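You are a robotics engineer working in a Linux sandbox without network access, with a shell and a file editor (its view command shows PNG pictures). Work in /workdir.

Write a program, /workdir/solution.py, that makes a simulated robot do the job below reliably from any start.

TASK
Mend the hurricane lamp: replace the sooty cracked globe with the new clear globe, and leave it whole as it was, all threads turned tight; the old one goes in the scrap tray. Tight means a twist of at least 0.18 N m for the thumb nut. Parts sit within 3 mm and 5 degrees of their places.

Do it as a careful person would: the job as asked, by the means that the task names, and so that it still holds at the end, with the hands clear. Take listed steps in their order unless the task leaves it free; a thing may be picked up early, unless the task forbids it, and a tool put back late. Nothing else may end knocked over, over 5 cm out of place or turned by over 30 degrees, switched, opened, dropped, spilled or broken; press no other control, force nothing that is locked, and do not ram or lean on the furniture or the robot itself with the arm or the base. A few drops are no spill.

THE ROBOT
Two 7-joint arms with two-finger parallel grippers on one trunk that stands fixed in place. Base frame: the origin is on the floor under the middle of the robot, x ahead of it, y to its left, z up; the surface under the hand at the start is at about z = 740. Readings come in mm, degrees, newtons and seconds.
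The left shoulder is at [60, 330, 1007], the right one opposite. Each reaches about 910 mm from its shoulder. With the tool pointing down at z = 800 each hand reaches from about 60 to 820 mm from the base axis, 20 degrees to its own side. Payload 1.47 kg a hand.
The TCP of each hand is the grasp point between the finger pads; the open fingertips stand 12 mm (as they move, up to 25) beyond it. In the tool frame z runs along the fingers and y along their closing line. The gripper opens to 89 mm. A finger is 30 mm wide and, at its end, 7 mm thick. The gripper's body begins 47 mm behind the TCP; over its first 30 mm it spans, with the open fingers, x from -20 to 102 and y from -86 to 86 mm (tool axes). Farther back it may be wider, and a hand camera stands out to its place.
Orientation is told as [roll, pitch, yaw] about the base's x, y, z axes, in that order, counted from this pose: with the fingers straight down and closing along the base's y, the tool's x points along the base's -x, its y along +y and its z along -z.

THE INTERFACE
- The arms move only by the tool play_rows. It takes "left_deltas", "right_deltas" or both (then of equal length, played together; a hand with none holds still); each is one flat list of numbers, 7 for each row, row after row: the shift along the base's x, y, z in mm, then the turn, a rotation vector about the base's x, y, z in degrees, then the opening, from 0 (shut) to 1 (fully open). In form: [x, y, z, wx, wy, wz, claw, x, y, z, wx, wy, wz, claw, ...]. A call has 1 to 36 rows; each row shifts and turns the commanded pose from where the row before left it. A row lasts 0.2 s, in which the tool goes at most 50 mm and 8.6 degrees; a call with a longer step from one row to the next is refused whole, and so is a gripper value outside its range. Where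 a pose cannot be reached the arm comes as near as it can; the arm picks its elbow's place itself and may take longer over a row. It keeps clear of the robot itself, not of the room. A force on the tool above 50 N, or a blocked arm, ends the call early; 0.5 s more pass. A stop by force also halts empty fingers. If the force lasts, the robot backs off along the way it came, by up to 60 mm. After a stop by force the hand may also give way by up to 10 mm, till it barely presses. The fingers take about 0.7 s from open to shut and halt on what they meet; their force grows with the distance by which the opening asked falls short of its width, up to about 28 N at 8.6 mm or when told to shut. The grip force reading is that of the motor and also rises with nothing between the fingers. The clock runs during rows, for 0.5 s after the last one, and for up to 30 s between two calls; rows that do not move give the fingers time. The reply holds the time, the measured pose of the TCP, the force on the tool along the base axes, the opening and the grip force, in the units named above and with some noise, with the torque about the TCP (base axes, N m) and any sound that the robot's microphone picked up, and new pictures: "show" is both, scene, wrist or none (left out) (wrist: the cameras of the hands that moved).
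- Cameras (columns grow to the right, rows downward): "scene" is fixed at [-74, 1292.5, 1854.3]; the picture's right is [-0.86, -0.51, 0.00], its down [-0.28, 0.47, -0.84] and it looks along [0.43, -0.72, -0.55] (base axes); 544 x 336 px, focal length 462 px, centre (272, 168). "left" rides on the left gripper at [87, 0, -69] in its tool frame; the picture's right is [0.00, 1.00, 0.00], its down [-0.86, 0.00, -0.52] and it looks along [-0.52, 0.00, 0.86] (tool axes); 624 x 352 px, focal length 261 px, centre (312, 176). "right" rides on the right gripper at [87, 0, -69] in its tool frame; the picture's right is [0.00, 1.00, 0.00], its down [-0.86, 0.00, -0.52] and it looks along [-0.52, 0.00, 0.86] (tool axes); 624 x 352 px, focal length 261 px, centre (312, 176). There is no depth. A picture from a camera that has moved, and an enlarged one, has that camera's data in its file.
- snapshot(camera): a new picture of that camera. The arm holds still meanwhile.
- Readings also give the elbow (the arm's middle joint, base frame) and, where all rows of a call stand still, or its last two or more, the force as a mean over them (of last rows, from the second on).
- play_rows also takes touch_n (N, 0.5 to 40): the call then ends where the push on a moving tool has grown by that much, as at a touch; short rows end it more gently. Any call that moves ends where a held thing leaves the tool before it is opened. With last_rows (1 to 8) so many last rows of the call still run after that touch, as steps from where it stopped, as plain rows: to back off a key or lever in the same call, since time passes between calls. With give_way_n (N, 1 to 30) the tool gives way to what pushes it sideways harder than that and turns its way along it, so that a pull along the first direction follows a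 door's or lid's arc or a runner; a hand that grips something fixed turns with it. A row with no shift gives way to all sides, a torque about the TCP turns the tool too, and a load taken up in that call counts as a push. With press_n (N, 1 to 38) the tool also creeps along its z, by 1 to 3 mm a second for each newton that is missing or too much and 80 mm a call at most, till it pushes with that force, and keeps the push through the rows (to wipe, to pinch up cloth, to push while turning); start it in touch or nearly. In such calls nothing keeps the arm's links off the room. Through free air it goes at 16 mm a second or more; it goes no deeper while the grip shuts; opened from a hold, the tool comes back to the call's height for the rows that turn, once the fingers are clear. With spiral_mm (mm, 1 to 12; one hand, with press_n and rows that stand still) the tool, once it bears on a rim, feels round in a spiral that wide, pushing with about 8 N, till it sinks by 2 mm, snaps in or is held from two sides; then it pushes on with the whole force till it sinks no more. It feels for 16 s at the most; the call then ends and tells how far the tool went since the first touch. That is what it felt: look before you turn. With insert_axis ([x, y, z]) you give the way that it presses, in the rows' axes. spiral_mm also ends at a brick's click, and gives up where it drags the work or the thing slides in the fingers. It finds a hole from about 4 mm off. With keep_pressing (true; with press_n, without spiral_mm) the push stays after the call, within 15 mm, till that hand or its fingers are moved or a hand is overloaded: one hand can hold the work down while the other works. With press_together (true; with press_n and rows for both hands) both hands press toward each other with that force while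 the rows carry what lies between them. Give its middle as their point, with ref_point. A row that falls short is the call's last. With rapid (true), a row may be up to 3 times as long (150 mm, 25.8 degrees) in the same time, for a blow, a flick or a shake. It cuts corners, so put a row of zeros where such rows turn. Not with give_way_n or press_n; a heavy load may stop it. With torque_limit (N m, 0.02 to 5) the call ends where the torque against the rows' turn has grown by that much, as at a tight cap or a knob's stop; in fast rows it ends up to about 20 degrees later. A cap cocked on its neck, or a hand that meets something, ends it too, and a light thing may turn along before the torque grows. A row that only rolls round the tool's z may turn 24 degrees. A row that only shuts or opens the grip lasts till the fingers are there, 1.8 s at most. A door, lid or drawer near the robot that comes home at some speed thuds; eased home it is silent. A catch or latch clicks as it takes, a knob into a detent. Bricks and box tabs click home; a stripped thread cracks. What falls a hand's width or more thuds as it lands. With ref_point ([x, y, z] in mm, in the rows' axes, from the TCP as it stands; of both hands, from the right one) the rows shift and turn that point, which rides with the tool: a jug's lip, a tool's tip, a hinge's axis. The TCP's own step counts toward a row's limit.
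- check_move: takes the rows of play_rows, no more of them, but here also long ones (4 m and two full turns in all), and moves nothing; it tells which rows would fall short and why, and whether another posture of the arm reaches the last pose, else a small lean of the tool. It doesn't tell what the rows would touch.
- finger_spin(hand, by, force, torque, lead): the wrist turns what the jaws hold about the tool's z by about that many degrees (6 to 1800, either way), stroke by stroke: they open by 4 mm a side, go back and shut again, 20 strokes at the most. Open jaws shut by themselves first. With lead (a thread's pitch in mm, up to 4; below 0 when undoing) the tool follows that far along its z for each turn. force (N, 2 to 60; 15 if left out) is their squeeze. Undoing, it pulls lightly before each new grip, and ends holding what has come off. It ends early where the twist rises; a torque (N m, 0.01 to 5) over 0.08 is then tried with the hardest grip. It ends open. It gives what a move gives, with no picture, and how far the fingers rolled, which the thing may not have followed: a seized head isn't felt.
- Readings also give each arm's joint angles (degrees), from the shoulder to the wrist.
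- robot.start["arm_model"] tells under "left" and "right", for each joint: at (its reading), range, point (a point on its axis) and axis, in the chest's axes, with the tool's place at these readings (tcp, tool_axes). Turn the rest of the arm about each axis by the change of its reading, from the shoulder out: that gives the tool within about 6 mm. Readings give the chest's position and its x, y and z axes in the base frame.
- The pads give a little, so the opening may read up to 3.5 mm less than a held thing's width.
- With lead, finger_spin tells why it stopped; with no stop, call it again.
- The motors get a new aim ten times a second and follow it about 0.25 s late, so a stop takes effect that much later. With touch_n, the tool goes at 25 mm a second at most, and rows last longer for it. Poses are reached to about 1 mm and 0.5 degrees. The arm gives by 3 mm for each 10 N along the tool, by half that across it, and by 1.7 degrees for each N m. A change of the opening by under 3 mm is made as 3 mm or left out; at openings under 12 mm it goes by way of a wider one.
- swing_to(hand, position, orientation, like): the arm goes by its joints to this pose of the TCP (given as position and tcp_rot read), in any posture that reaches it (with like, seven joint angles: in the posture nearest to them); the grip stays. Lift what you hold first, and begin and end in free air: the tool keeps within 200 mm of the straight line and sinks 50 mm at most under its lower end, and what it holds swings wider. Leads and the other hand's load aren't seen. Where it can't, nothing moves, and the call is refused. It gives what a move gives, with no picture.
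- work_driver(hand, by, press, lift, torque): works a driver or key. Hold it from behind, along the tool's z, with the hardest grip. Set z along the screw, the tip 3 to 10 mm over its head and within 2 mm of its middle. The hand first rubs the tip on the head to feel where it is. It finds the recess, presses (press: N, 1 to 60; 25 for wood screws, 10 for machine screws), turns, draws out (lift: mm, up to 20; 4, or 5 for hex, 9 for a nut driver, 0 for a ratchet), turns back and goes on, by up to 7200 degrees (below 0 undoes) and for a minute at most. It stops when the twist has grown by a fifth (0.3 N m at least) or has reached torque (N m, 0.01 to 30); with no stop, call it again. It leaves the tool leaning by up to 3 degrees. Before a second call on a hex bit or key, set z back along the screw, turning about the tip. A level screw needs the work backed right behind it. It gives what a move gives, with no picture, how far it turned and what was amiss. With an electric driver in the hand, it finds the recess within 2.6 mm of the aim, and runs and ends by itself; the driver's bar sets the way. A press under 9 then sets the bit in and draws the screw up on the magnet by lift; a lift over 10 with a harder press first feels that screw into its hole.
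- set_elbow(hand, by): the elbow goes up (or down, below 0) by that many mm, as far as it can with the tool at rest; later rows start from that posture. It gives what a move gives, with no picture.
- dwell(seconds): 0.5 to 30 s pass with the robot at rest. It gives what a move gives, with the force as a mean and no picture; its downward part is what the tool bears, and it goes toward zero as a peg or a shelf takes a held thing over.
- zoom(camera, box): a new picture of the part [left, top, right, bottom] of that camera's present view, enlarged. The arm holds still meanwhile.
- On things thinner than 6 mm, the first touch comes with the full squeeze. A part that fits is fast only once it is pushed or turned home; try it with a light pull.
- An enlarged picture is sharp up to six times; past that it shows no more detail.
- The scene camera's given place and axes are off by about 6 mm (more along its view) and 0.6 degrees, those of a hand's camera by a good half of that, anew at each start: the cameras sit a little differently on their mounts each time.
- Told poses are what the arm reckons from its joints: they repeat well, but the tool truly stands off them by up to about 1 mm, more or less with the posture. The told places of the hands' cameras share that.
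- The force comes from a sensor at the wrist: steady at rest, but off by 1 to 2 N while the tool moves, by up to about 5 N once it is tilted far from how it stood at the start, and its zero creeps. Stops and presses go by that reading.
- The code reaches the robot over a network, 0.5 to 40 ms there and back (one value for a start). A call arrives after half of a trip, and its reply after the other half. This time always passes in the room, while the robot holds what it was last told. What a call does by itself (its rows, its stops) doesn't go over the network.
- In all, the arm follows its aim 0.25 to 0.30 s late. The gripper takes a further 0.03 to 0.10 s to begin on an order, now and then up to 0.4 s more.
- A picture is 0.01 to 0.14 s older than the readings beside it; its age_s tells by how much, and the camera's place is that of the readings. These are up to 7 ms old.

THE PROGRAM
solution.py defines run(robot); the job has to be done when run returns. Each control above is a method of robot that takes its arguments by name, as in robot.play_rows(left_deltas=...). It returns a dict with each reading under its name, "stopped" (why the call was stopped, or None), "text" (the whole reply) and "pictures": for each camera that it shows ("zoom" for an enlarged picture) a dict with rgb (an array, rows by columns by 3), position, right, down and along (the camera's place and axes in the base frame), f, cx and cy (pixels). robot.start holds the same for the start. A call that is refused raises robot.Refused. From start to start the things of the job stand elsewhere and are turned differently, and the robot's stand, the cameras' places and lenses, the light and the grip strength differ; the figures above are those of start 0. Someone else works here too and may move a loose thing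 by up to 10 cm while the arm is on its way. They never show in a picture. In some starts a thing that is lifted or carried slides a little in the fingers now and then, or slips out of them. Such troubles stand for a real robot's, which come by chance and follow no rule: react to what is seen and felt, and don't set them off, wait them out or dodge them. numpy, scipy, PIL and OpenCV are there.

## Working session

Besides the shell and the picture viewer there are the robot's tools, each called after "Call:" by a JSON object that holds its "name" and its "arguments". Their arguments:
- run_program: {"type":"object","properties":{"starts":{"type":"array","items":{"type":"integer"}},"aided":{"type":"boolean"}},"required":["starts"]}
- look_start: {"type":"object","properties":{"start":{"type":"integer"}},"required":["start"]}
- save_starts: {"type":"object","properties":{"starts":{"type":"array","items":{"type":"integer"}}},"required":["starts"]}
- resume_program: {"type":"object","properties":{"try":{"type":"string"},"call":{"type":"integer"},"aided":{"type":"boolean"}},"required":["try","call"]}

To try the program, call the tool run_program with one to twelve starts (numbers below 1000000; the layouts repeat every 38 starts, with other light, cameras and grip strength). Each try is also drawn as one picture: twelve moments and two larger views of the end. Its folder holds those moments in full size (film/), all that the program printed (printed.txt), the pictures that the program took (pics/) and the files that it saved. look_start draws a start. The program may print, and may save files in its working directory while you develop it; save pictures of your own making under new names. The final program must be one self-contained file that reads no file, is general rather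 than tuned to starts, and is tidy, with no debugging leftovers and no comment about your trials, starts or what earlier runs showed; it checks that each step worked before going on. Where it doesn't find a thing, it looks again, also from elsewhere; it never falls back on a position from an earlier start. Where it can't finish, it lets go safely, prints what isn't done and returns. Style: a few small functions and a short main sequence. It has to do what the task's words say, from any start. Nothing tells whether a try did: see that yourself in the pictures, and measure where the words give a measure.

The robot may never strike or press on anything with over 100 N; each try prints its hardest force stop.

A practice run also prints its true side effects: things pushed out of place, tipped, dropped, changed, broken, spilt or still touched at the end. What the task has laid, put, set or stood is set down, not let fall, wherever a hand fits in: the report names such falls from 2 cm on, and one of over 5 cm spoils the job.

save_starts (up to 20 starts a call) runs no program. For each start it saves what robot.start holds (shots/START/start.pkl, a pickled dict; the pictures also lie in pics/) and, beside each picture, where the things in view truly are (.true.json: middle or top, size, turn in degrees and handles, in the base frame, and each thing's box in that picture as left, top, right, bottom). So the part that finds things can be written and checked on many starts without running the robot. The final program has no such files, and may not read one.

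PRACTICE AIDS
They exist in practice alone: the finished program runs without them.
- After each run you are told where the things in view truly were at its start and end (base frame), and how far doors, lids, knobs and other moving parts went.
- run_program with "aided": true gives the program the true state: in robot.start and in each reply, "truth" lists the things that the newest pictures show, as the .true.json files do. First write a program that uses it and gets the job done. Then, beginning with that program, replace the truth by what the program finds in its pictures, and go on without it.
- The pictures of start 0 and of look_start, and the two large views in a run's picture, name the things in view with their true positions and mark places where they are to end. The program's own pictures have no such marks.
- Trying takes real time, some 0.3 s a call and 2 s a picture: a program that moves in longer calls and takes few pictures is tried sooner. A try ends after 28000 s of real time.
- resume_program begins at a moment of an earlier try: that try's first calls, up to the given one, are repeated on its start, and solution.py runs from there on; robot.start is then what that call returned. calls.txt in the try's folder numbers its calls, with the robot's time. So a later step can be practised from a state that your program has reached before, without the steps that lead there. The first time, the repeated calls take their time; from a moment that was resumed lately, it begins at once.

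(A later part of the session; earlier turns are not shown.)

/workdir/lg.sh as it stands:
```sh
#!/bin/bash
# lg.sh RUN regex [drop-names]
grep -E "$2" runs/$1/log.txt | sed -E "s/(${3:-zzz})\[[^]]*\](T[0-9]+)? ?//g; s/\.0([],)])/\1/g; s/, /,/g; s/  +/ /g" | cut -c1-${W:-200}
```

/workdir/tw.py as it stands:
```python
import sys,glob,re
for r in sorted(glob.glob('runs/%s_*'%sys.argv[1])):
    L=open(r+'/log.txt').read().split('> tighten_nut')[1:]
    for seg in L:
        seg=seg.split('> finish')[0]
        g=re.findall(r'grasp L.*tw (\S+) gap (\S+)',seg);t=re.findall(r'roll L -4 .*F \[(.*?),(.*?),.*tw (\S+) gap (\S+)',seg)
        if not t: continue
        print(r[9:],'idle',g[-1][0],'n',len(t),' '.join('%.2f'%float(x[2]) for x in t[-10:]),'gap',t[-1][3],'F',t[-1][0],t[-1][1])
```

```bash
cd /workdir; sed -n 1,430p p3.py
```

```text
# ---------------------------------------------------------------- the things

class Thing:
    """Something on the table. Its bulk is a list of upright cylinders (offset along its yaw, radius, bottom, top).

    The fingers take it across its `width`, with the TCP `hold` over its foot. `undone` counts a nut's turns off its seat,
    `tilt` is 90 for one on edge and 180 for one upside down, and `misses` are places where a close look did not find it.
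    """

    def __init__(self, name, shape, bulk, width=0.0, hold=0.0, fitted=False):
        self.name, self.shape, self.bulk = name, shape, bulk
        self.width, self.hold = width, hold
        self.foot, self.yaw, self.tilt, self.undone, self.misses = None, 0.0, 0, 0.0, []
        self.fitted, self.lost, self.stiff = fitted, False, fitted

    def columns(self):
        return [(*(self.foot + offset * unit(self.yaw))[:2], radius, self.foot[2] + bottom, self.foot[2] + top)
                for offset, radius, bottom, top in self.bulk]

    def underside(self):
        return np.array([self.foot + offset * unit(self.yaw) + radius * unit(angle) + bottom * UP
                         for offset, radius, bottom, _ in self.bulk for angle in np.arange(0, 360, 800 / radius)])


LAMP_BULK = [(0, 64, 0, 22), (0, 52, 22, 32), (0, 36, 32, 66), (0, 16, 66, 105), (68, 7, 30, 182), (-68, 7, 30, 182)]
CROWN_BULK = [(0, 34, 0, 30), (0, 23, 30, 49), (0, 14, 49, 72)] + [(offset, 13, 8, 13) for offset in (-68, -46, 46, 68)]
GLOBE_BULK = [(0, 28, 0, 110), (0, 39, 22, 80)]
NUT_BULK = [(0, 13, 0, 14)]

LOOKOUTS = [((430, 330, 1200), 15), ((520, 300, 1200), 40), ((500, 0, 1200), 40), ((420, 20, 1200), 15)]
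PARKING = {"left": np.array([360.0, 500.0, 1100.0]), "right": np.array([360.0, -480.0, 1100.0])}
WORKTOP, WORKTOP_SIZE = np.array([560.0, 170.0, TABLE]), 520
HIGH = TABLE + 275
GLOBE_LIFT = 70
TIPPING = (70, -25)
TAPS = [(0, 0), (0.9, 0), (0.9, 180), (0.9, 90), (0.9, 270), (1.8, 0), (1.8, 180), (1.5, 50), (1.5, 230), (1.5, 130), (1.5, 310)]


class Bench:
    """The two hands, and what is known of the things before them."""

    def __init__(self, robot):
        self.left, self.right = Hand(robot, "left"), Hand(robot, "right")
        self.lamp = Thing("lamp", TANK, LAMP_BULK, 15)
        self.tray = Thing("scrap tray", TRAY, [(0, 92, 0, 25)])
        self.crown = Thing("crown", CROWN, CROWN_BULK, 44, 49, fitted=True)
        self.old = Thing("old globe", OLD_GLOBE, GLOBE_BULK, 54, 110, fitted=True)
        self.new = Thing("new globe", NEW_GLOBE, GLOBE_BULK, 54, 110)
        self.nuts = [Thing("thumb nut", BRASS_BIT, NUT_BULK, 26, 27, fitted=True) for _ in range(2)]
        self.parts = [self.crown, self.old, self.new, *self.nuts]
        self.views, self.first_views = [], []
        self.bad_spots, self.failed_holds, self.way_back, self.surveys = [], [], [], 0

    def post(self, nut):
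        """The foot of the post that this nut belongs on."""
        return self.lamp.foot + POST_RADIUS * unit(self.lamp.yaw + 180 * self.nuts.index(nut))

    def seat(self, part):
        if part in self.nuts:
            return at(self.post(part), NUT_SEAT + PITCH * np.clip(part.undone, 0, THREAD_TURNS))
        return at(self.lamp.foot, CROWN_SEAT if part is self.crown else GLOBE_SEAT)

    def place_lamp(self, centre, yaw):
        self.lamp.foot, self.lamp.yaw = at(centre, TABLE), self.lamp.yaw + wrap(yaw - self.lamp.yaw, 180)
        for part in self.parts:
            if part.fitted:
                part.foot, part.yaw = self.seat(part), self.lamp.yaw

    def post_shape(self):
        return NUTS if all(nut.fitted for nut in self.nuts) else POSTS

    def columns(self, *but):
        things = [self.lamp, self.tray, *self.parts]
        but = [*but, self.left.load, self.right.load]
        return np.array([c for thing in things if thing.foot is not None and thing not in but for c in thing.columns()])


# ---------------------------------------------------------------- getting about

def travel(bench, hand, point, stance):
    """Rise, go across at the lowest height that clears everything (an empty hand above all things), and sink.

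    A tool that leans well to the side at either end goes across upright, so that the wrist does not wind up.
    """
    columns, here, there = bench.columns(), (hand.aim, hand.stance), (hand.within_reach(point, stance), stance)
    sideways = any(abs(s[1]) > 20 and abs(s[0] - hand.outward(p)) > 55 for p, s in (here, there))
    upright = [(p, s * [1, 0, 1]) for p, s in (here, there) if sideways and abs(stance[0] - hand.stance[0]) > 20]
    ends = [hand.clearance(*pose, columns) - 2 for pose in (here, there)]
    lowest = point[2] if hand.load or apart(point, hand.aim) < 25 else max(point[2], HIGH)
    for margin, height in product((8, 2), np.arange(lowest, lowest + 300, 10)):
        poses = [here, *((hand.within_reach(at(p, height), s), s) for p, s in (here, *upright, there)), there]
        margins = [min(margin, ends[0]), margin + 1, *[margin + 1] * len(upright), min(margin, ends[1])]
        if all(hand.way_clearance(a, b, columns) > least for a, b, least in zip(poses, poses[1:], margins)):
            break
    else:
        raise Setback("there is no free way")
    for goal, pose in poses[1:]:
        if goal is there[0] and goal[2] + 15 < min(hand.aim[2], HIGH):
            hand.creep(goal, touch=15)
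        elif np.linalg.norm(goal - hand.aim) + abs(pose - hand.stance).sum() > 1:
            hand.move(goal, pose, step=18 if hand.load else 35)


def park(bench, hand):
    point = PARKING[hand.side]
    if np.linalg.norm(hand.aim - point) > 5 or hand.stance is None:
        if hand.stance is not None and hand.stance[2] == 0:
            travel(bench, hand, point, hand.facing(point))
        hand.swing(point, hand.facing(point))


def grip_point(part, foot, stance):
    """Where the TCP takes a part that stands at `foot`."""
    axes = axes_of(stance)
    if part.bulk is GLOBE_BULK:
        return foot + part.hold * UP - 6 * axes[:, 2]
    tip, lean = tip_length(part.width), np.radians(stance[1])
    touch = axes @ [-np.clip(stance[1] / 2, -10, 10), 0, tip - 4]
    return at(foot - touch, foot[2] + part.hold - tip + tip * np.cos(lean) + 15 * abs(np.sin(lean)))


def best_stance(bench, hand, part, foot, lean, swivels=range(-150, 151, 10), others=()):
    """The stance with this lean that handles the part at `foot` with most room, or None if none will do."""
    columns, rated = np.vstack([bench.columns(part), *others]), []
    for swivel in swivels:
        stance = hand.facing(foot, swivel, lean)
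        point = grip_point(part, foot, stance)
        lifted = point + (GLOBE_LIFT * UP + 20 * unit(hand.outward(foot)) if part.bulk is GLOBE_BULK else 15 * UP)
        back = point - 55 * axes_of(stance)[:, 2]
        if hand.reaches(point, stance) and hand.reaches(lifted, stance) and hand.at_ease(point, stance):
            above = np.linspace(point, hand.within_reach(at(point, HIGH), stance), 9)
            room = min(hand.clearance(p, stance, columns, part.width + 18) for p in (*above, back))
            if room > 4 + abs(lean) / 5:
                rated.append((min(room, 25) - abs(swivel) / 15, stance))
    return max(rated, key=lambda pair: pair[0])[1] if rated else None


def plan_carry(bench, hands, part, target):
    """The hand that needs the least lean to carry the part to the target, the left for choice, and its stances at both ends."""
    for lean, hand in sorted(product(range(-12, 61, 4), hands), key=lambda pair: abs(pair[0] - 1) + 14 * (pair[1] is bench.right)):
        stances = [best_stance(bench, hand, part, foot, lean) for foot in (part.foot, target)]
        if all(stance is not None for stance in stances):
            return hand, *stances
    raise Setback(f"the {part.name} is out of reach")


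def free_spot(bench, hand, part, lean):
    """A bare place near the lamp and handy for the left hand, and the stance in which this hand sets the part down there.

    Whatever else the survey shows on the table is taken to be tall, unless that leaves no place.
    """
    points = grid(WORKTOP, WORKTOP_SIZE, 2)
    bare = np.max([view.sample("bare", points) * view.sample("seen", points) for view in bench.views], 0)
    free = 2 * ndimage.distance_transform_edt(ndimage.gaussian_filter(bare, 1) > 0.4)[::10, ::10]
    points, columns = points[::10, ::10], bench.columns(part)
    known = np.min([apart(points, (x, y)) - radius - 15 for x, y, radius, *_ in [*columns, *bench.bad_spots]], 0)
    clutter = points[(free == 0) & (ndimage.maximum_filter(free, 3) > 0) & (known > 15)]
    room = np.minimum(free, known) - part.bulk[0][1]
    span, way = apart(points, SHOULDER["left"]), apart(points, bench.lamp.foot)
    fit = (room > 25) & (span > (450 if part.tilt else 350)) & (span < 660) & (way > 150)
    spots = points[fit][np.argsort((way - 2 * np.minimum(room, 70) + 0.2 * span)[fit])]
    uses = [(hand, lean), (bench.left, 0), (bench.left, TIPPING[0])][:3 if part.tilt == 180 else 2]
    for height, spot in product((125, 40), spots):
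        others = [(x, y, 5, TABLE, TABLE + height) for x, y, _ in clutter[apart(clutter, spot) < 380]]
        if all(best_stance(bench, user, part, spot, needed, others=others) is not None for user, needed in uses):
            stance = best_stance(bench, hand, part, spot, lean, others=others)
            if hand.clearance(grip_point(part, spot, stance), stance, np.vstack([columns, *others]), 60) > 20:
                return spot, stance
    raise Setback(f"there is no free place for the {part.name}")


# ---------------------------------------------------------------- finding things

def survey(bench):
    """Look over the whole table from several places, and find the lamp."""
    hand, views = bench.left, []
    park(bench, bench.right)
    if hand.stance is not None:
        park(bench, hand)
    hand.swing(LOOKOUTS[0][0], (0, LOOKOUTS[0][1], 0))
    hand.open(FULL_GAP)
    aside = 110 * np.sin(2.2 * bench.surveys)
    for (x, y, z), lean in LOOKOUTS:
        hand.move(np.array([x, y + aside, z]), (0, lean, 0))
        views.append(hand.look())
    bench.views, bench.surveys = views, bench.surveys + 1
    centre, _, score = TANK.find(views, WORKTOP, WORKTOP_SIZE)
    centre, yaw, post_score = bench.post_shape().find(views, centre, 15)
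    if score < 0.35 or post_score < 0.2:
        raise Setback("the lamp is not in sight")
    bench.place_lamp(centre, yaw)


def calibrate(bench):
    """Work out how the left camera really sits on its mount, from the two nuts seen from several sides."""
    hand, centre, sightings = bench.left, bench.lamp.foot, []
    near = min((bench.post(nut) for nut in bench.nuts), key=lambda post: apart(post, SHOULDER["left"]))
    side_on = wrap(bench.lamp.yaw + 90 - hand.outward(centre), 180)
    hand.open(40)
    for point, height, swivel in [(centre, 330, side_on), (centre, 275, side_on), (near, 275, 125),
                                  (near, 240, 125), (near, 240, 0), (near, 240, -125), (near, 275, -125)]:
        travel(bench, hand, at(point, TABLE + height), hand.facing(point, swivel))
        view = hand.look()
        for side, nut in zip((1, -1), bench.nuts):
            foot, _, score = NUT.find([view], bench.seat(nut), 20)
            if score > 0.8:
                with suppress(Setback):
                    top, _ = fit_circle(view, "gold", foot + NUT_HEIGHT * UP, 12.6)
                    sightings.append((view, side, view.pixel(top), 0.0015 * np.linalg.norm(top - view.origin)))
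        if not sightings:
            raise Setback("the lamp is not where it was")

    def misfit(guess):
        errors = [guess[:3] / 4, guess[3:6] / 0.35]
        for view, side, pixel, spread in sightings:
            view.remount(guess[:6])
            seen = view.on_level(pixel, NUT_SEAT + NUT_HEIGHT) - side * POST_RADIUS * unit(guess[8])
            errors.append((seen[:2] - guess[6:8]) / spread)
        return np.concatenate(errors)

    fit = least_squares(misfit, [*hand.mount, *centre[:2], bench.lamp.yaw], loss="soft_l1")
    if len(sightings) < 8 or np.sqrt(np.mean(fit.fun ** 2)) > 3:
        raise Setback("the nuts do not stand where the lamp was seen")
    hand.mount = fit.x[:6]
    for view in bench.views:
        view.remount(hand.mount)
    bench.place_lamp(fit.x[6:8], fit.x[8])


def search(bench, thing):
    """Find a loose thing anywhere in the last survey, most readily near where it was."""
    found = []
    for z in (TABLE, TRAY_FLOOR) if thing in bench.parts else (TABLE,):
        points, score, yaw = thing.shape.scores(bench.views, at(WORKTOP, z), WORKTOP_SIZE)
        if thing in bench.nuts:
            score -= ndimage.maximum_filter(thing.shape.scores(bench.first_views, at(WORKTOP, z), WORKTOP_SIZE)[1], 9)
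            other = next(nut for nut in bench.nuts if nut is not thing)
            score *= (apart(points, bench.lamp.foot) > 70) & (other.lost | (apart(points, other.foot) > 20))
        if thing.foot is not None and not thing.lost:
            score *= 1 - 0.5 * ramp(apart(points, thing.foot), 120, 200)
        for place in thing.misses:
            score *= 1 - 0.4 * (apart(points, place) < 20)
        best = np.unravel_index(score.argmax(), score.shape)
        found.append((score[best], points[best], yaw[best]))
    score, foot, yaw = max(found, key=lambda entry: entry[0])
    if score < 0.25:
        raise Setback(f"the {thing.name} is not in sight")
    in_tray = thing is not bench.tray and apart(foot, bench.tray.foot) < 65
    thing.foot, thing.yaw = at(foot, TRAY_FLOOR if in_tray else TABLE), thing.yaw + wrap(yaw - thing.yaw, 180)
    thing.fitted = thing.lost = False


def still_on_lamp(bench, part):
    seat = bench.seat(part)
    if part in bench.nuts:
        return NUT.find(bench.views, seat, 6)[2] > 0.5
    if part is bench.crown:
        return plan(bench.views, "blue", grid(seat + 47 * UP, 12, 3)).mean() > 0.75
    return RIM.find(bench.views, seat, 8)[2] > 0.45


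def take_stock(bench):
    """Find everything that is not on the lamp."""
    bench.first_views = bench.first_views or bench.views
    search(bench, bench.tray)
    for part in sorted(bench.parts, key=lambda p: p.lost):
        if part.lost and still_on_lamp(bench, part):
            part.foot, part.fitted, part.lost = bench.seat(part), True, False
        elif not part.fitted:
            search(bench, part)


def measure_lamp(bench):
    """Look at both post tops from close by, and from other places if a loose nut lies behind one of them."""
    hand = bench.left
    for back in (0, 35, 70):
        centre = bench.lamp.foot
        stance = hand.facing(centre, wrap(bench.lamp.yaw + 90 - hand.outward(centre), 180))
        travel(bench, hand, at(centre - back * unit(stance[0]), HIGH), stance)
        view = hand.zoom(hand.look(), [at(bench.post(nut), STUD_TIP) for nut in bench.nuts], 35)
        for nut in bench.nuts:
            if not nut.fitted:
                view.hide(np.array([nut.foot + 19 * unit(angle) + z * UP for angle in range(0, 360, 45) for z in (0, 20)]))
        centre, yaw, score = bench.post_shape().find([view], centre, 12)
        if score > 0.7:
            bench.place_lamp(centre, yaw)
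            with suppress(Setback):
                tops = [nut_top(view, nut.foot) if nut.fitted else stud_tip(view, bench.post(nut)) for nut in bench.nuts]
                if abs(apart(*tops) - 2 * POST_RADIUS) < 2:
                    bench.place_lamp(np.mean(tops, 0), bearing(tops[0] - tops[1]))
                    return view
    raise Setback("the lamp is not where it was")


def nut_top(view, guess):
    foot, _, score = NUT.find([view], guess, 18)
    if score < 0.5:
        raise Setback("a thumb nut is not where it was")
    return fit_circle(view, "gold", foot + NUT_HEIGHT * UP, 12.6)[0]


def sight_nut(hand, view, nut, foot):
    """The true foot of a nut seen near `foot`. Its top face tells which way up it lies: the collar casts a shadow."""
    nut.tilt = 90
    if nut.fitted or NUT.find([view], foot, 8)[2] > 0.8:
        view = hand.zoom(view, foot + NUT_HEIGHT * UP, 30)
        foot = nut_top(view, foot)
        face = view.sample("light", foot + np.array([[r * unit(a) for a in range(0, 360, 4)] for r in (5, 6, 7)]))
        nut.tilt = 0 if nut.fitted or np.percentile(face, 5) > 0.5 * np.median(face) else 180
    return foot


def pinpoint(bench, hand, part, stance):
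    """Bring the open hand close over a part and measure where and how it stands; look again if it is not where it was."""
    hand.open(part.width + 18)
    rise = 35 if part in bench.nuts else 70 if part is bench.crown else 50
    for tolerance in (6, 2.5, 2.5, 2.5, 2.5, 2.5):
        travel(bench, hand, grip_point(part, part.foot, stance) - rise * axes_of(stance)[:, 2], stance)
        view = hand.look()
        foot, yaw, score = part.shape.find([view], part.foot, 12 if part.fitted else 30)
        if score < 0.3:
            break
        if part in bench.nuts:
            foot = sight_nut(hand, view, part, foot)
        elif part is bench.crown:
            part.yaw += wrap(yaw - part.yaw, 180)
        elif hand is bench.left:
            rim = foot + GLOBE_HEIGHT * UP
            foot = fit_circle(hand.zoom(view, rim, 35), "light", rim, 25.7, edge=0)[0]
        elif apart(foot, part.foot) < 12:
            return
        shift, part.foot = apart(foot, part.foot), at(foot, part.foot[2])
        if shift < tolerance:
            return
    part.misses.append(part.foot)
    raise Setback(f"the {part.name} is not where it was")


# ---------------------------------------------------------------- handling

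def pick(bench, hand, part, stance, lift):
    hand.open(part.width + 18)
    point = grip_point(part, part.foot, stance)
    hand.move(hand.within_reach(point - 32 * axes_of(stance)[:, 2], stance), stance, step=15)
    hand.creep(point)
    hand.grasp(part)
    hand.take(part)
    part.fitted = False
    hand.move(hand.aim + lift * UP, step=8)


def set_down(bench, hand, foot, stance, rim=0):
    """Stand the load at `foot`, inside a rim of that height, let go and draw back."""
    part, point = hand.load, hand.carrying_to(foot, stance)
    travel(bench, hand, point + (rim + SLIDE + 8) * UP, stance)
    if hand.lower(point) > SLIDE + 5:
        raise Setback(f"the {part.name} does not come to rest where it should")
    let_go(hand, foot[2])


def let_go(hand, level):
    part = hand.load
    hand.release()
    part.foot[2] = level
    hand.move(hand.within_reach(hand.aim - 55 * hand.axes[:, 2], hand.stance), step=15)


def put_aside(bench, hand):
    spot, stance = free_spot(bench, hand, hand.load, hand.stance[1])
    bench.bad_spots.append((*spot[:2], 0))
    set_down(bench, hand, spot, stance)
    bench.bad_spots.pop()


def fetch(bench, part):
    """Bring a loose part to a place with room all round."""
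    hand, stance, _ = plan_carry(bench, [bench.left, bench.right], part, part.foot)
    if hand is bench.right:
        park(bench, bench.left)
    pinpoint(bench, hand, part, stance)
    pick(bench, hand, part, stance, 15)
    put_aside(bench, hand)
    park(bench, bench.right)


def tap_home(hand, point, snag):
    """Lower the load over a stud, whose tip is `snag` above the point; where it lands on the tip, try a little aside."""
    for offset, angle in TAPS:
        aim = point + offset * unit(hand.stance[0] + angle)
        hand.move(at(hand.aim, point[2] + snag + 4), step=5)
        hand.settle(aim + (snag + 4) * UP)
        if hand.lower(at(hand.aim, point[2]), tries=2) < 3:
            return
    raise Setback(f"the {hand.load.name} does not go down over the stud")


def gate(bench, hand, stance, toward):
    """The point beside the lamp, between its posts, through which a globe goes in or out."""
    columns = bench.columns()
    points = [hand.carrying_to(at(bench.lamp.foot + span * unit(bench.lamp.yaw + turn), GLOBE_SEAT + GLOBE_LIFT), stance)
              for span, turn in product((118, 95, 70), (90, -90))]
    best = min(points, key=lambda p: (not hand.reaches(p, stance), apart(p, toward) - 30 * min(hand.clearance(p, stance, columns), 12)))
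    return hand.within_reach(best, stance)


def post_grips(bench, nuts):
    """Ways (firmness, point, stance) for the right hand to hold a post while these nuts are turned.

    Another post than theirs holds the lamp best; their own holds it better at its bend than higher up, where it is round.
    """
    hand = bench.right
    for owner in bench.nuts:
        post = bench.post(owner)
        for height, swivel, lean in product((85, 110, 135), (-60, -50, -40, -30, -20, 20, 30, 40, 50, 60), range(45, 86, 10)):
            stance = np.array([hand.outward(post) + swivel, lean, 180])
            yield 0 if owner in nuts else 2, at(post, TABLE + height) - 10 * axes_of(stance)[:, 2], stance
        swivel = wrap(bearing(bench.lamp.foot - post) - hand.outward(post))
        if len(nuts) == 1 and abs(swivel) < 70:
            stance = np.array([hand.outward(post) + swivel, 48, 180])
            yield 1, at(post + 16 * unit(stance[0]), TABLE + 42.5) - tip_length(14) * axes_of(stance)[:, 2], stance


def hold_lamp(bench, nuts):
    """Take a post in the right hand, so that the lamp stands still while these nuts are turned."""
    hand, columns, rated = bench.right, bench.columns(), []
    left_hand = [(*bench.post(nut)[:2], radius, NUT_SEAT + bottom, 1500) for nut in nuts for radius, bottom in ((42, 0), (110, 70))]
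    crowd = np.vstack([columns, left_hand, (0, 0, 2000, 0, TABLE - 5)])
    for firmness, point, stance in post_grips(bench, nuts):
        back = point - 70 * axes_of(stance)[:, 2]
```

```bash
cd /workdir; sed -n 431,832p p3.py; cat hooks.py
```

```text
        way = [at(back, HIGH + 35), back, point]
        if all(hand.reaches(p, stance) for p in way) and hand.clearance(point, stance, crowd, 32) > 2:
            room = min(hand.way_clearance((way[0], stance), (back, stance), columns, 32),
                       hand.way_clearance((back, stance), (point, stance), crowd, 32))
            ease = min(STRETCHED - hand.stretch(point, stance), 30) / 15 - abs(stance[0] - hand.outward(point)) / 40
            failures = sum(np.linalg.norm(way[0] - start) < 30 for start in bench.failed_holds)
            if room > 2.5:
                rated.append((10 * firmness + min(room, 7) + ease - 6 * failures, way, stance))
    park(bench, bench.left)
    hand.open(32)
    for _, way, stance in sorted(rated, key=lambda entry: -entry[0]):
        side = 1 if stance[0] > hand.outward(way[2]) else -1
        with suppress(Setback):
            hand.swing(way[0], stance, wrist=(110 * side, 30, 60 * side))
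            break
    else:
        raise Setback("the right hand cannot get at the lamp")
    bench.failed_holds.append(way[0])
    bench.way_back = way[:1]
    hand.move(way[1], step=20)
    bench.way_back = way[:2]
    hand.creep(way[2])
    hand.grasp(bench.lamp)
    bench.failed_holds.pop()


def free_lamp(bench):
    hand = bench.right
    if bench.way_back:
        park(bench, bench.left)
        hand.open(32)
    while bench.way_back:
        hand.move(bench.way_back.pop(), step=15)
    park(bench, hand)


# ---------------------------------------------------------------- the nuts

def close_on_nut(bench, nut, swivel):
    """Put the open left fingers round a nut on the lamp."""
    hand = bench.left
    pinpoint(bench, hand, nut, hand.facing(nut.foot))
    hand.swivel_to(swivel)
    hand.settle(nut.foot + (nut.hold + 16) * UP)
    hand.creep(at(hand.aim, nut.foot[2] + nut.hold))
    hand.grasp(nut)


def regrip(bench, nut, swivel):
    hand = bench.left
    nut.foot[2] = bench.seat(nut)[2]
    hand.open(36)
    hand.swivel_to(swivel)
    hand.settle(nut.foot + nut.hold * UP)
    hand.grasp(nut)


def turn_nut(hand, nut, angle, **options):
    """One stroke that follows the thread; False if the twist ended it."""
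    before = hand.stance[0]
    free = hand.roll(angle, PITCH * angle / 360 - 0.3 * (abs(angle) > 90), **options)
    nut.undone += (hand.stance[0] - before) / 360
    return free


def leave_nut(hand):
    hand.open(40)
    hand.move(hand.within_reach(hand.aim + 45 * UP, hand.stance), step=15)


def holds_fast(hand):
    """Pull lightly at what is in the fingers; go back if it does not give."""
    start = hand.aim
    hand.move(at(start, hand.pos[2] + 3), step=1.5, rest=3)
    fast = hand.force[2] - hand.idle_force[2] < -1.5
    if fast:
        hand.move(start, step=1.5)
    return fast


def loosen_nuts(bench):
    """Break the nuts that are stiff loose, while the right hand holds the lamp."""
    hand, nuts = bench.left, [nut for nut in bench.nuts if nut.stiff]
    if nuts:
        measure_lamp(bench)
        hold_lamp(bench, nuts)
        for nut in nuts:
            close_on_nut(bench, nut, -60)
            turn_nut(hand, nut, 120, turn=10)
            nut.stiff = False
            leave_nut(hand)
        free_lamp(bench)


def remove_nut(bench, nut):
    hand = bench.left
    if not nut.fitted:
        return
    loosen_nuts(bench)
    close_on_nut(bench, nut, -160)
    strokes = 0
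    while nut.undone < THREAD_TURNS or holds_fast(hand):
        if strokes:
            regrip(bench, nut, -160)
        if strokes == 14 or not turn_nut(hand, nut, 320, torque_limit=0.13):
            nut.stiff = True
            raise Setback("a thumb nut binds")
        strokes += 1
    nut.foot, nut.fitted, nut.undone = hand.pos - (nut.hold + 0.5) * UP, False, THREAD_TURNS
    hand.take(nut)
    hand.move(hand.within_reach(hand.aim + 14 * UP, hand.stance), step=4)
    put_aside(bench, hand)


def tip_nut(bench, nut, stance, lean):
    """Take a loose nut in this stance and set it down with another lean, so that it comes to lie a quarter turn on."""
    hand = bench.left
    travel(bench, hand, grip_point(nut, nut.foot, stance) + 40 * UP, stance)
    pick(bench, hand, nut, stance, 30)
    spot, swivel = nut.foot, stance[0] - hand.outward(nut.foot)
    stance = best_stance(bench, hand, nut, spot, lean, [swivel]) if stance[1] else None
    if stance is None:
        spot, stance = free_spot(bench, hand, nut, lean)
    hand.load_foot = (spot - grip_point(nut, spot, stance)) @ axes_of(stance)
    travel(bench, hand, hand.carrying_to(spot, stance) + 35 * UP, stance)
    set_down(bench, hand, spot, stance)
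    park(bench, hand)


def edge_stance(bench, nut):
    """Look straight down on a nut that is on edge; the stance that takes it with its collar away from the camera, if any."""
    hand = bench.left
    for swivel in (0, 50, 100, 150):
        stance = hand.facing(nut.foot, swivel, 16)
        point = nut.foot + 220 * UP - axes_of(stance) @ CAMERA
        if hand.reaches(point, stance):
            break
    travel(bench, hand, point, stance)
    foot, nut.yaw, score = NUT_ON_EDGE.find([hand.zoom(hand.look(), nut.foot + 12 * UP, 40)], nut.foot, 12)
    if score > 0.4:
        nut.foot = foot
        return best_stance(bench, hand, nut, foot, 0, [np.clip(wrap(nut.yaw - hand.outward(foot)), -160, 160)])


def lay_nut_flat(bench, nut):
    """See that a loose nut lies collar down and free, and give the stance that takes it."""
    hand = bench.left
    for _ in range(8):
        stance = best_stance(bench, hand, nut, nut.foot, 0)
        if stance is not None:
            pinpoint(bench, hand, nut, stance)
            if nut.tilt == 0:
                return stance
            stance = edge_stance(bench, nut) if nut.tilt == 90 else None
        if stance is not None:
            tip_nut(bench, nut, stance, 60)
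            continue
        fetch(bench, nut)
        stance = best_stance(bench, hand, nut, nut.foot, TIPPING[0])
        if nut.tilt == 180 and stance is not None:
            tip_nut(bench, nut, stance, TIPPING[1])
    raise Setback("a thumb nut will not lie flat")


def start_nut(bench, nut):
    """Set a nut on its stud and give it its first turns."""
    hand = bench.left
    remove_nut(bench, nut)
    pick(bench, hand, nut, lay_nut_flat(bench, nut), 15)
    seat = bench.seat(nut)
    travel(bench, hand, seat + (nut.hold + 28) * UP, hand.facing(seat, 150))
    top = hand.pos + hand.axes @ hand.load_foot + NUT_HEIGHT * UP
    view = hand.zoom(hand.look(), [top, at(seat, STUD_TIP)], 18)
    tip = fit_circle(view, "light", stud_tip(view, seat), 2.0)[0]
    hole, radius = fit_circle(view, "light", top, 3.85, edge=-1)
    if radius < 3.72:
        raise Setback("a thumb nut has slid in the fingers")
    tap_home(hand, at(tip - (hole - hand.pos), seat[2] + nut.hold), STUD_TIP - seat[2])
    hand.load, nut.fitted, nut.foot = None, True, at(tip, seat[2])
    hand.move(hand.aim, press_n=3, rest=1)
    turn_nut(hand, nut, -300, torque_limit=0.15)
    regrip(bench, nut, 150)
    turn_nut(hand, nut, -300, torque_limit=0.15)
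    if not holds_fast(hand):
        nut.foot, nut.fitted, nut.undone = hand.pos - nut.hold * UP, False, THREAD_TURNS
        hand.take(nut)
        raise Setback("a thumb nut has not caught its thread")
    leave_nut(hand)


def tighten_nut(bench, nut):
    """Run a nut down to its seat, then turn it on in short steps until well past the twist that counts as tight."""
    hand = bench.left
    measure_lamp(bench)
    hold_lamp(bench, [nut])
    close_on_nut(bench, nut, 150)
    for _ in range(10):
        if not turn_nut(hand, nut, -300, turn=24 if nut.undone > 1.5 else 8, torque_limit=0.1) and nut.undone < 1.5:
            break
        regrip(bench, nut, 150)
    else:
        raise Setback("a thumb nut does not run down")
    regrip(bench, nut, 70)
    twists = []
    for _ in range(35):
        hand.roll(-4, rest=1)
        twist = hand.twist - hand.idle_twist
        if twists or (twist > TIGHT and hand.gap < NUT_FLATS + 0.7):
            twists.append(twist)
        if len(twists) == 5:
            break
    leave_nut(hand)
    free_lamp(bench)
    if max(twists, default=0) < 1.2 * TIGHT:
        raise Setback("a thumb nut does not come tight")


# ---------------------------------------------------------------- crown and globes

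def crown_stance(bench):
    """The upright stance that takes the crown with its arms along the closing line, so that the camera sees both holes."""
    hand, crown = bench.left, bench.crown
    swivel = wrap(crown.yaw + 90 - hand.outward(crown.foot), 180)
    return best_stance(bench, hand, crown, crown.foot, 0, [swivel, swivel - 180, swivel + 180])


def sight_crown(hand):
    """Measure by its two holes how the crown really sits in the fingers."""
    crown, arms = hand.load, unit(hand.stance[0] + hand.load_yaw)
    holes = hand.pos + hand.axes @ hand.load_foot + 13 * UP + POST_RADIUS * np.array([arms, -arms])
    view = hand.zoom(hand.look(), holes, 20)
    holes = np.array([fit_circle(view, "blue light", HOLE.find([view], hole, 26)[0], 3.7, edge=-1)[0] for hole in holes])
    holes = view.origin + (holes - view.origin) * 2 * POST_RADIUS / apart(*holes)
    crown.foot, crown.yaw = holes.mean(0) - 13 * UP, bearing(holes[0] - holes[1])
    _, aside, below = (crown.foot - hand.pos) @ hand.axes
    if abs(aside) > 3 or not -3 < below - crown.hold < SLIDE + 5:
        raise Setback("the crown hangs badly in the fingers")
    hand.take(crown)


def remove_crown(bench):
    hand, crown = bench.left, bench.crown
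    if crown.fitted:
        measure_lamp(bench)
        hand.open(crown.width + 18)
        travel(bench, hand, at(crown.foot, HIGH), hand.stance)
        pick(bench, hand, crown, hand.stance, 26 + SLIDE)
        put_aside(bench, hand)


def fit_crown(bench):
    hand, crown, lamp = bench.left, bench.crown, bench.lamp
    remove_crown(bench)
    if crown_stance(bench) is None:
        fetch(bench, crown)
    pinpoint(bench, hand, crown, best_stance(bench, hand, crown, crown.foot, 0))
    stance = crown_stance(bench)
    if stance is None:
        raise Setback("the crown is hemmed in")
    pick(bench, hand, crown, stance, 15)
    measure_lamp(bench)
    sight_crown(hand)
    stance = hand.stance + [wrap(lamp.yaw - crown.yaw, 180), 0, 0]
    point = hand.carrying_to(bench.seat(crown), stance)
    hand.move(point + 26 * UP, stance, step=10)
    tap_home(hand, point, STUD_TIP - CROWN_SEAT - 8)
    crown.fitted = True
    let_go(hand, CROWN_SEAT)
    measure_lamp(bench)


def sight_tray(bench, hand, stance):
    """Make sure of the tray from beside it, where the globe in the hand does not hide it."""
    tray, columns = bench.tray, bench.columns()
    points = [hand.within_reach(hand.carrying_to(at(tray.foot + span * unit(stance[0] + turn), TABLE + 135), stance), stance)
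              for span, turn in product((130, 95), (90, -90))]
    travel(bench, hand, min(points, key=lambda p: apart(p, hand.aim) - 30 * min(hand.clearance(p, stance, columns), 12)), stance)
    foot, _, score = TRAY.find([hand.look()], tray.foot, 130)
    if score < (0.25 if apart(foot, tray.foot) < 20 else 0.5):
        raise Setback("the scrap tray is not where it was")
    tray.foot = foot


def scrap_old_globe(bench):
    old, tray = bench.old, bench.tray
    if old.fitted or apart(old.foot, tray.foot) > 45:
        hand, start, end = plan_carry(bench, [bench.left, bench.right], old, at(tray.foot, TRAY_FLOOR))
        if hand is bench.right:
            pinpoint(bench, bench.left, old, plan_carry(bench, [bench.left], old, old.foot)[1])
            park(bench, bench.left)
        pinpoint(bench, hand, old, start)
        from_lamp = old.fitted
        pick(bench, hand, old, start, GLOBE_LIFT if from_lamp else 15)
        if from_lamp:
            hand.move(gate(bench, hand, start, tray.foot), step=15)
        sight_tray(bench, hand, end)
        set_down(bench, hand, at(tray.foot, TRAY_FLOOR), end, 23)
        if OLD_GLOBE.find([hand.look()], old.foot, 15)[2] < 0.25:
            raise Setback("the old globe does not stand in the tray")
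    park(bench, bench.right)


def fit_new_globe(bench):
    hand, new, lamp = bench.left, bench.new, bench.lamp
    if not new.fitted:
        measure_lamp(bench)
        _, start, end = plan_carry(bench, [hand], new, bench.seat(new))
        pinpoint(bench, hand, new, start)
        pick(bench, hand, new, start, 12)
        travel(bench, hand, gate(bench, hand, end, new.foot), end)
        hand.move(hand.carrying_to(bench.seat(new) + GLOBE_LIFT * UP, end), step=15)
        if GALLERY.find([hand.look()], lamp.foot, 6)[2] < 0.3:
            raise Setback("the lamp is not where it was")
        seat_globe(bench, hand)
    for _ in range(3):
        view = measure_lamp(bench)
        foot = RIM.find([view], bench.seat(new), 8)[0]
        rim, _ = fit_circle(view, "light", foot + GLOBE_HEIGHT * UP, 25.7, edge=0)
        if apart(rim, lamp.foot) < 1.5:
            return
        new.foot = at(rim, GLOBE_SEAT)
        stance = plan_carry(bench, [hand], new, new.foot)[1]
        travel(bench, hand, at(lamp.foot, HIGH), stance)
        pick(bench, hand, new, stance, 5)
        seat_globe(bench, hand)
    raise Setback("the new globe does not stand in the middle of the lamp")


def seat_globe(bench, hand):
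    point = hand.carrying_to(bench.seat(bench.new), hand.stance)
    hand.settle(at(point, min(hand.aim[2], point[2] + SLIDE + 12)))
    if hand.lower(at(hand.aim, point[2])) > SLIDE + 5:
        raise Setback("the new globe does not go down into its seat")
    bench.new.fitted = True
    let_go(hand, GLOBE_SEAT)


# ---------------------------------------------------------------- the job

def get_bearings(bench):
    calibrate(bench)
    take_stock(bench)


def finish(bench):
    measure_lamp(bench)
    park(bench, bench.left)


def stand_clear(bench):
    """Put down whatever is held and take both hands up."""
    for hand in (bench.left, bench.right):
        if hand.load:
            hand.move(hand.within_reach(hand.aim + 25 * UP, hand.stance), step=8)
            put_aside(bench, hand)
        elif hand.stance is not None and hand.stance[2] == 0:
            hand.open(max(40, hand.gap + 10))
            hand.move(hand.within_reach(at(hand.aim, max(hand.aim[2], HIGH)), hand.stance), step=15)
    free_lamp(bench)


def persist(bench, step, *arguments):
    """Do a step; after a setback look over the table afresh and try again."""
    for attempt in range(7):
        try:
            if attempt or not bench.views:
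                stand_clear(bench)
                survey(bench)
                if step is not get_bearings:
                    take_stock(bench)
            step(bench, *arguments)
            return True
        except Setback as setback:
            print(f"{step.__name__.replace('_', ' ')}: {setback}")
    return False


def give_up(bench):
    """Put down what is held, at worst where it hangs, and open the hands."""
    if not persist(bench, stand_clear):
        for hand in (bench.left, bench.right):
            with suppress(Setback):
                if hand.load:
                    hand.move(at(hand.aim, TABLE), step=3, touch_n=3)
            with suppress(Setback):
                hand.load = None
                hand.open(hand.gap + 15)
                hand.move(hand.aim - 55 * hand.axes[:, 2], step=15)


def run(robot):
    bench = Bench(robot)
    steps = [(get_bearings,), *((remove_nut, nut) for nut in bench.nuts), (remove_crown,),
             (scrap_old_globe,), (fit_new_globe,), (fit_crown,), *((start_nut, nut) for nut in bench.nuts),
             *((tighten_nut, nut) for nut in bench.nuts), (finish,)]
    while steps and persist(bench, *steps[0]):
        steps.pop(0)
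    if steps:
        give_up(bench)
        print("Not done:", ", ".join(step[0].__name__.replace("_", " ") for step in steps))
    else:
        print("The lamp is mended.")

# ---- dev hooks
import pickle, traceback, builtins, functools
_LOG=open('log.txt','w');_SH=[];_ST={'t':0,'depth':0,'truth':None,'where':[]}
def _f(x):
    if isinstance(x,np.ndarray): return str(np.round(x,2).tolist()) if x.size<=9 else 'arr'
    if isinstance(x,(float,np.floating)): return '%.3g'%x if abs(x)<10 else '%.1f'%x
    if isinstance(x,(tuple,list)): return '('+','.join(_f(y) for y in x)+')' if len(x)<=30 else '..'
    if isinstance(x,Thing): return x.name
    if isinstance(x,Hand): return x.side[0].upper()
    if isinstance(x,Shape): return next(k for k,v in globals().items() if v is x)
    if isinstance(x,(View,Bench)): return '_'
    return getattr(x,'__name__',str(x))
def _log(*a): builtins.print('%6.1f'%_ST['t'],' '*_ST['depth'],*a,file=_LOG,flush=True)
def print(*a): builtins.print(*a);_log('PRINT',*a)
def _wrap(f,enter=False,state=False):
    @functools.wraps(f)
    def g(*a,**k):
        nm=f.__name__;ar=' '.join(s for s in map(_f,a) if s not in('_','(_)'))
        if enter: _log('>',nm,ar);_ST['depth']+=1;_ST['where'].append(nm)
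        try: r=f(*a,**k)
        except Setback as e:
            if not enter: _log('!',nm,ar,e)
            raise
        finally:
            if enter: _ST['depth']-=1;_ST['where'].pop()
        if not enter:
            h=a[0]
            _log(nm,ar,'->',_f(r),*(['pos',_f(h.pos),'F',_f(h.force),'tw',_f(h.twist),'gap',h.gap,'J',_ST.get(h.side)] if state else []))
        return r
    return g
for _n in 'survey calibrate take_stock search measure_lamp pinpoint pick set_down put_aside remove_nut remove_crown scrap_old_globe fit_new_globe seat_globe fit_crown start_nut loosen_nuts hold_lamp free_lamp tighten_nut finish stand_clear sight_tray fetch tip_nut lay_nut_flat edge_stance tap_home'.split():
    if _n in globals(): globals()[_n]=_wrap(globals()[_n],True)
for _n in 'fit_circle stud_tip free_spot plan_carry still_on_lamp holds_fast'.split():
    if _n in globals(): globals()[_n]=_wrap(globals()[_n])
Shape.find=_wrap(Shape.find);Bench.place_lamp=_wrap(Bench.place_lamp)
for _n in 'lower grasp settle roll creep'.split(): setattr(Hand,_n,_wrap(getattr(Hand,_n),state=True))
_play=Hand.play
def _p(self,rows,point,stance,**k):
    try: return _play(self,rows,point,stance,**k)
    except Setback as e: _log('! play call',_ST.get('n'),self.side,e,'to',_f(point),_f(stance),'pos',_f(self.pos),'F',_f(self.force),'gap',self.gap,'J',_ST.get(self.side));raise
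Hand.play=_p
_call=Hand.call
def _c(self,control,**k):
    r=_call(self,control,**k)
    _ST['n']=_ST.get('n',0)+1
    if 'time_s' in r: _ST['t']=r['time_s']
    if self.side+'_joint angles' in r: _ST[self.side]=[round(x) for x in r[self.side+'_joint angles']]
    if r.get('stopped') and 'asked' not in r['stopped'] or 'heard' in r['text']: _log('STOP call',_ST['n'],r.get('stopped'),[l for l in r['text'].split('\n') if 'heard' in l],_f(np.array(r[self.side+'_position'])))
    if control in('snapshot','zoom'):
        p=dict(list(r['pictures'].values())[0]);p['rgb']=cv2.imencode('.png',p['rgb'])[1]
        _SH.append(dict(tag='/'.join(_ST['where']),pic=p,truth=r.get('truth'),pos=self.pos,axes=self.axes,gap=float(self.gap),gain=self.gain,mount=self.mount,side=self.side,zoom=control=='zoom',call=_ST['n']))
        tr=' '.join('%s%s%s'%(t['name'].split()[-1 if 'globe' not in t['name'] else 0][:5],[round(x) for x in t.get('centre')]+[round(t['yaw'])],'T%d'%t['tilt'] if t.get('tilt') else '') for t in r.get('truth') or [] if 'centre' in t and any(w in t['name'] for w in('lamp','globe','nut','scrap'))) if control=='snapshot' else ''
        _log('PIC',len(_SH)-1,'call',_ST['n'],control,tr.replace(', ',','))
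    return r
Hand.call=_c
_run=run
def run(robot):
    try: _run(robot)
    except Exception: _log(traceback.format_exc());raise
    finally: pickle.dump(_SH,open('shots.pkl','wb'))
```

```bash
cd /workdir; W=260 ./lg.sh 038_start103 '! play|PRINT|hold_lamp|tighten_nut|STOP' | head -40; python tw.py 038
```

```text
 44.9 > hold_lamp (thumb nut,thumb nut)
 608.9 > tighten_nut thumb nut
 615.4 > hold_lamp (thumb nut)
 750.2 > tighten_nut thumb nut
 756.1 > hold_lamp (thumb nut)
 780.4 ! play call 480 left the left hand fell short to [640.97,1.07,1015] [-29.52,0,0] pos [472.4,300.1,1014.6] F [0.4,0.7,0.1] gap 44.1 J [-15,-13,17,122,4,70,6]
 780.4 PRINT tighten nut: the left hand fell short
 806.5 > tighten_nut thumb nut
 815.4 > hold_lamp (thumb nut)
 837.6 ! play call 514 left the left hand fell short to [640.89,-0.11,1015] [-29.61,0,0] pos [471.9,299.6,1015.1] F [0.1,0.7,0.4] gap 44.1 J [-14,-13,17,122,4,70,7]
 837.6 PRINT tighten nut: the left hand fell short
 864.4 > tighten_nut thumb nut
 872.5 > hold_lamp (thumb nut)
 893.7 ! play call 548 left the left hand fell short to [640.57,-0.8,1015] [-29.67,0,0] pos [473.5,297.6,1014.8] F [-0.3,0.5,0.5] gap 44.1 J [-14,-12,17,122,4,71,7]
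 893.7 PRINT tighten nut: the left hand fell short
 917.4 > tighten_nut thumb nut
 926.2 > hold_lamp (thumb nut)
 948.4 ! play call 583 left the left hand fell short to [639.99,-1.91,1015] [-29.78,0,0] pos [473.6,297.2,1014.9] F [0.1,0.6,0.2] gap 43.5 J [-15,-13,18,122,4,70,7]
 948.4 PRINT tighten nut: the left hand fell short
 972.2 > tighten_nut thumb nut
 980.2 > hold_lamp (thumb nut)
1002.7 ! play call 617 left the left hand fell short to [639.54,-3.03,1015] [-29.88,0,0] pos [472.9,296.2,1015] F [0.1,0.7,0.1] gap 43.5 J [-16,-13,19,122,4,70,7]
1002.7 PRINT tighten nut: the left hand fell short
1026.6 > tighten_nut thumb nut
1034.7 > hold_lamp (thumb nut)
1056.6 ! play call 651 left the left hand fell short to [639.16,-3.62,1015] [-29.94,0,0] pos [473.5,295,1014.8] F [-0.2,1,0.1] gap 44.5 J [-15,-13,18,122,4,70,7]
1056.6 PRINT tighten nut: the left hand fell short
1080.2 > tighten_nut thumb nut
1088.2 > hold_lamp (thumb nut)
1110.7 ! play call 685 left the left hand fell short to [637.46,-3.27,1015] [-29.99,0,0] pos [473.2,294.3,1014.8] F [-0.7,1,0.2] gap 43.5 J [-16,-13,19,122,4,71,6]
1110.7 PRINT tighten nut: the left hand fell short
1125.4 PRINT Not done: tighten nut,finish
start100 idle -0.01 n 12 0.05 0.00 -0.05 0.10 0.15 0.18 0.29 0.33 0.43 0.44 gap 23.8 F 2.7  -0.3
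start100 idle 0 n 12 0.07 -0.01 0.01 0.06 0.15 0.18 0.20 0.26 0.30 0.33 gap 24.1 F 0.7  -1.1
start101 idle -0.01 n 11 0.07 0.03 -0.02 0.03 0.12 0.22 0.21 0.24 0.34 0.38 gap 23.9 F 0.0  0.2
start101 idle 0 n 12 -0.02 -0.06 0.07 0.15 0.12 0.26 0.16 0.21 0.28 0.36 gap 23.9 F 2.0  0.1
start103 idle 0.01 n 13 0.04 0.00 0.07 0.16 0.17 0.19 0.29 0.42 0.36 0.39 gap 23.9 F 0.4  0.0
start88 idle 0.04 n 8 0.09 0.09 0.16 0.22 0.25 0.30 0.40 0.29 gap 24.8 F -1.2  -1.7
start88 idle -0.03 n 12 -0.07 0.10 0.11 0.18 0.18 0.22 0.25 0.38 0.43 0.45 gap 24.0 F 2.7  1.7
start90 idle -0.01 n 13 0.11 0.07 0.00 -0.03 0.10 0.20 0.25 0.32 0.29 0.32 gap 23.9 F -3.2  -1.8
start90 idle 0.03 n 10 -0.02 0.05 0.06 0.15 0.13 0.21 0.23 0.26 0.28 0.47 gap 23.9 F 0.5  3.0
start91 idle 0 n 11 0.07 0.04 -0.01 -0.02 0.13 0.24 0.21 0.25 0.35 0.38 gap 23.9 F -1.4  -1.9
start91 idle 0 n 13 0.09 0.09 0.03 -0.07 0.19 0.21 0.24 0.39 0.38 0.37 gap 23.9 F -1.5  4.1
start92 idle 0.02 n 11 0.13 0.11 0.05 -0.01 0.19 0.23 0.24 0.28 0.38 0.38 gap 24.0 F 1.3  -2.5
start92 idle 0.07 n 6 0.13 0.28 0.24 0.29 0.30 0.35 gap 24.3 F 2.0  -0.7
start94 idle -0.01 n 12 0.11 0.05 0.02 -0.04 0.14 0.22 0.32 0.29 0.37 0.41 gap 24.0 F -0.4  -2.0
start94 idle -0.01 n 19 0.19 0.04 0.01 -0.08 -0.07 0.23 0.41 0.37 0.44 0.31 gap 24.7 F 0.5  1.3
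start96 idle -0.02 n 12 -0.03 -0.05 0.08 0.10 0.15 0.23 0.25 0.24 0.41 0.49 gap 24.1 F 2.8  -5.4
start96 idle 0.01 n 13 0.01 0.03 0.01 0.13 0.15 0.28 0.36 0.35 0.43 0.43 gap 24.1 F 1.7  2.3
start97 idle 0.01 n 12 0.04 0.00 -0.03 0.10 0.12 0.22 0.18 0.25 0.37 0.35 gap 23.9 F -1.3  -3.8
start97 idle 0 n 8 0.07 0.10 0.11 0.19 0.33 0.37 0.24 0.36 gap 23.9 F 2.6  -1.3
start98 idle 0.04 n 13 0.11 0.05 -0.05 0.15 0.19 0.20 0.34 0.36 0.29 0.37 gap 24.0 F 1.4  0.3
start98 idle 0.02 n 12 0.10 0.04 -0.05 0.09 0.08 0.30 0.24 0.31 0.20 0.46 gap 24.0 F -4.0  1.5
start99 idle -0.02 n 14 0.11 -0.02 -0.06 -0.02 0.16 0.28 0.35 0.31 0.45 0.39 gap 24.0 F -3.0  0.4
start99 idle 0 n 10 0.01 0.06 0.08 0.14 0.16 0.23 0.22 0.34 0.21 0.42 gap 24.0 F 0.6  2.2
```

```bash
cd /workdir; for s in 91 92 94 98; do echo == $s; W=230 ./lg.sh 038_start$s '^ *[0-9.]+ +!|PRINT|STOP' | head -20; done
```

```text
== 91
 368.7 ! fit_circle light [599.92,216.86,906] 25.7 an outline is not clear in the picture
 368.7 PRINT scrap old globe: an outline is not clear in the picture
 410.2 ! fit_circle light [600.75,216.75,906] 25.7 an outline is not clear in the picture
 410.2 PRINT scrap old globe: an outline is not clear in the picture
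 452.5 ! fit_circle light [600.75,216.5,906] 25.7 an outline is not clear in the picture
 452.5 PRINT scrap old globe: an outline is not clear in the picture
 529.1 ! stud_tip [544.02,253.53,740] a stud is not in sight
 567.1 ! stud_tip [544.1,252.17,740] a stud is not in sight
 591.9 ! stud_tip [543.99,251.93,740] a stud is not in sight
1008.8 PRINT The lamp is mended.
== 92
 510.4 PRINT fit crown: the crown hangs badly in the fingers
 660.4 PRINT fit crown: the crown does not go down over the stud
 839.6 ! fit_circle light [515.64,246.92,959.4] 3.85 an outline is not clear in the picture
 839.6 PRINT start nut: an outline is not clear in the picture
1227.0 PRINT The lamp is mended.
== 94
 437.6 ! stud_tip [566.79,209.73,740] a stud is not in sight
 473.4 ! stud_tip [566.61,211.16,740] a stud is not in sight
 498.3 ! stud_tip [566.49,210.48,740] a stud is not in sight
 527.6 PRINT start nut: the thumb nut is not where it was
 952.5 PRINT The lamp is mended.
== 98
 444.2 ! stud_tip [595.75,138.05,740] a stud is not in sight
 459.0 ! grasp L new globe the fingers missed the new globe
 459.0 PRINT fit new globe: the fingers missed the new globe
 500.2 ! stud_tip [597.78,138.98,740] a stud is not in sight
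 541.9 ! stud_tip [595.83,138.58,740] a stud is not in sight
 567.2 ! stud_tip [596.05,138.55,740] a stud is not in sight
 986.7 PRINT The lamp is mended.
```

```bash
cd /workdir; awk '$1>=745 && $1<=781' runs/038_start103/log.txt | cut -c1-250; grep -E "^ *(4[7-9][0-9]) " runs/038_start103/calls.txt | cut -c1-250 | sed -n 1,14p
```

```text
 750.2  > tighten_nut thumb nut
 750.2   > measure_lamp 
 756.1    PIC 53 call 468 snapshot tank[672,61,831,-112] clear[672,61,851,145] crown[672,61,934,-112] nut[697,124,918,27] nut[646,-2,923,174] sooty[699,-143,799,-65] tray[699,-142,752,-104]
 756.1    PIC 54 call 469 zoom 
 756.1    find NUTS [670.81, 61.84, 740.0] 12 -> ([670.81, 60.34, 740.0],67.5,0.975)
 756.1    place_lamp [670.81, 60.34, 740.0] 67.5 -> None
 756.1    find NUT [696.83, 123.16, 911.0] 18 -> ([697.83, 123.16, 911.0],0,0.986)
 756.1    fit_circle gold [697.83, 123.16, 925.0] 12.6 -> ([696.89, 124.4, 925.0],13.0)
 756.1    find NUT [644.79, -2.49, 915.33] 18 -> ([645.79, -2.49, 915.33],0,0.99)
 756.1    fit_circle gold [645.79, -2.49, 929.33] 12.6 -> ([646.16, -1.96, 929.33],12.9)
 756.1    place_lamp [671.52, 61.22, 927.17] 68.1 -> None
 756.1   > hold_lamp (thumb nut)
 773.6    creep R [688.61, 128.08, 879.23] -> None pos [688.5, 127.5, 879.3] F [-0.5, 0.2, -0.4] tw 0.01 gap 31.9 J [51, 64, -2, 52, -71, 66, -71]
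 775.0    grasp R lamp -> None pos [688.5, 127.7, 879.1] F [1.0, 2.0, 0.0] tw 0.03 gap 14.1 J [51, 64, -1, 52, -71, 66, -72]
 775.0   > pinpoint L thumb nut [-29.52, 0.0, 0.0]
 780.4    ! play call 480 left the left hand fell short to [640.97, 1.07, 1015.0] [-29.52, 0.0, 0.0] pos [472.4, 300.1, 1014.6] F [0.4, 0.7, 0.1] gap 44.1 J [-15, -13, 17, 122, 4, 70, 6]
 780.4  PRINT tighten nut: the left hand fell short
 780.4  > stand_clear 
470 758.7 s play_rows
471 762.3 s play_rows
472 763.1 s swing_to
473 763.9 s play_rows
474 767.1 s swing_to
475 770.1 s play_rows
476 773.6 s play_rows
477 775.0 s play_rows
478 776.4 s play_rows
479 777.6 s play_rows
480 780.4 s play_rows
481 781.4 s play_rows
482 782.1 s play_rows
483 783.3 s play_rows
```

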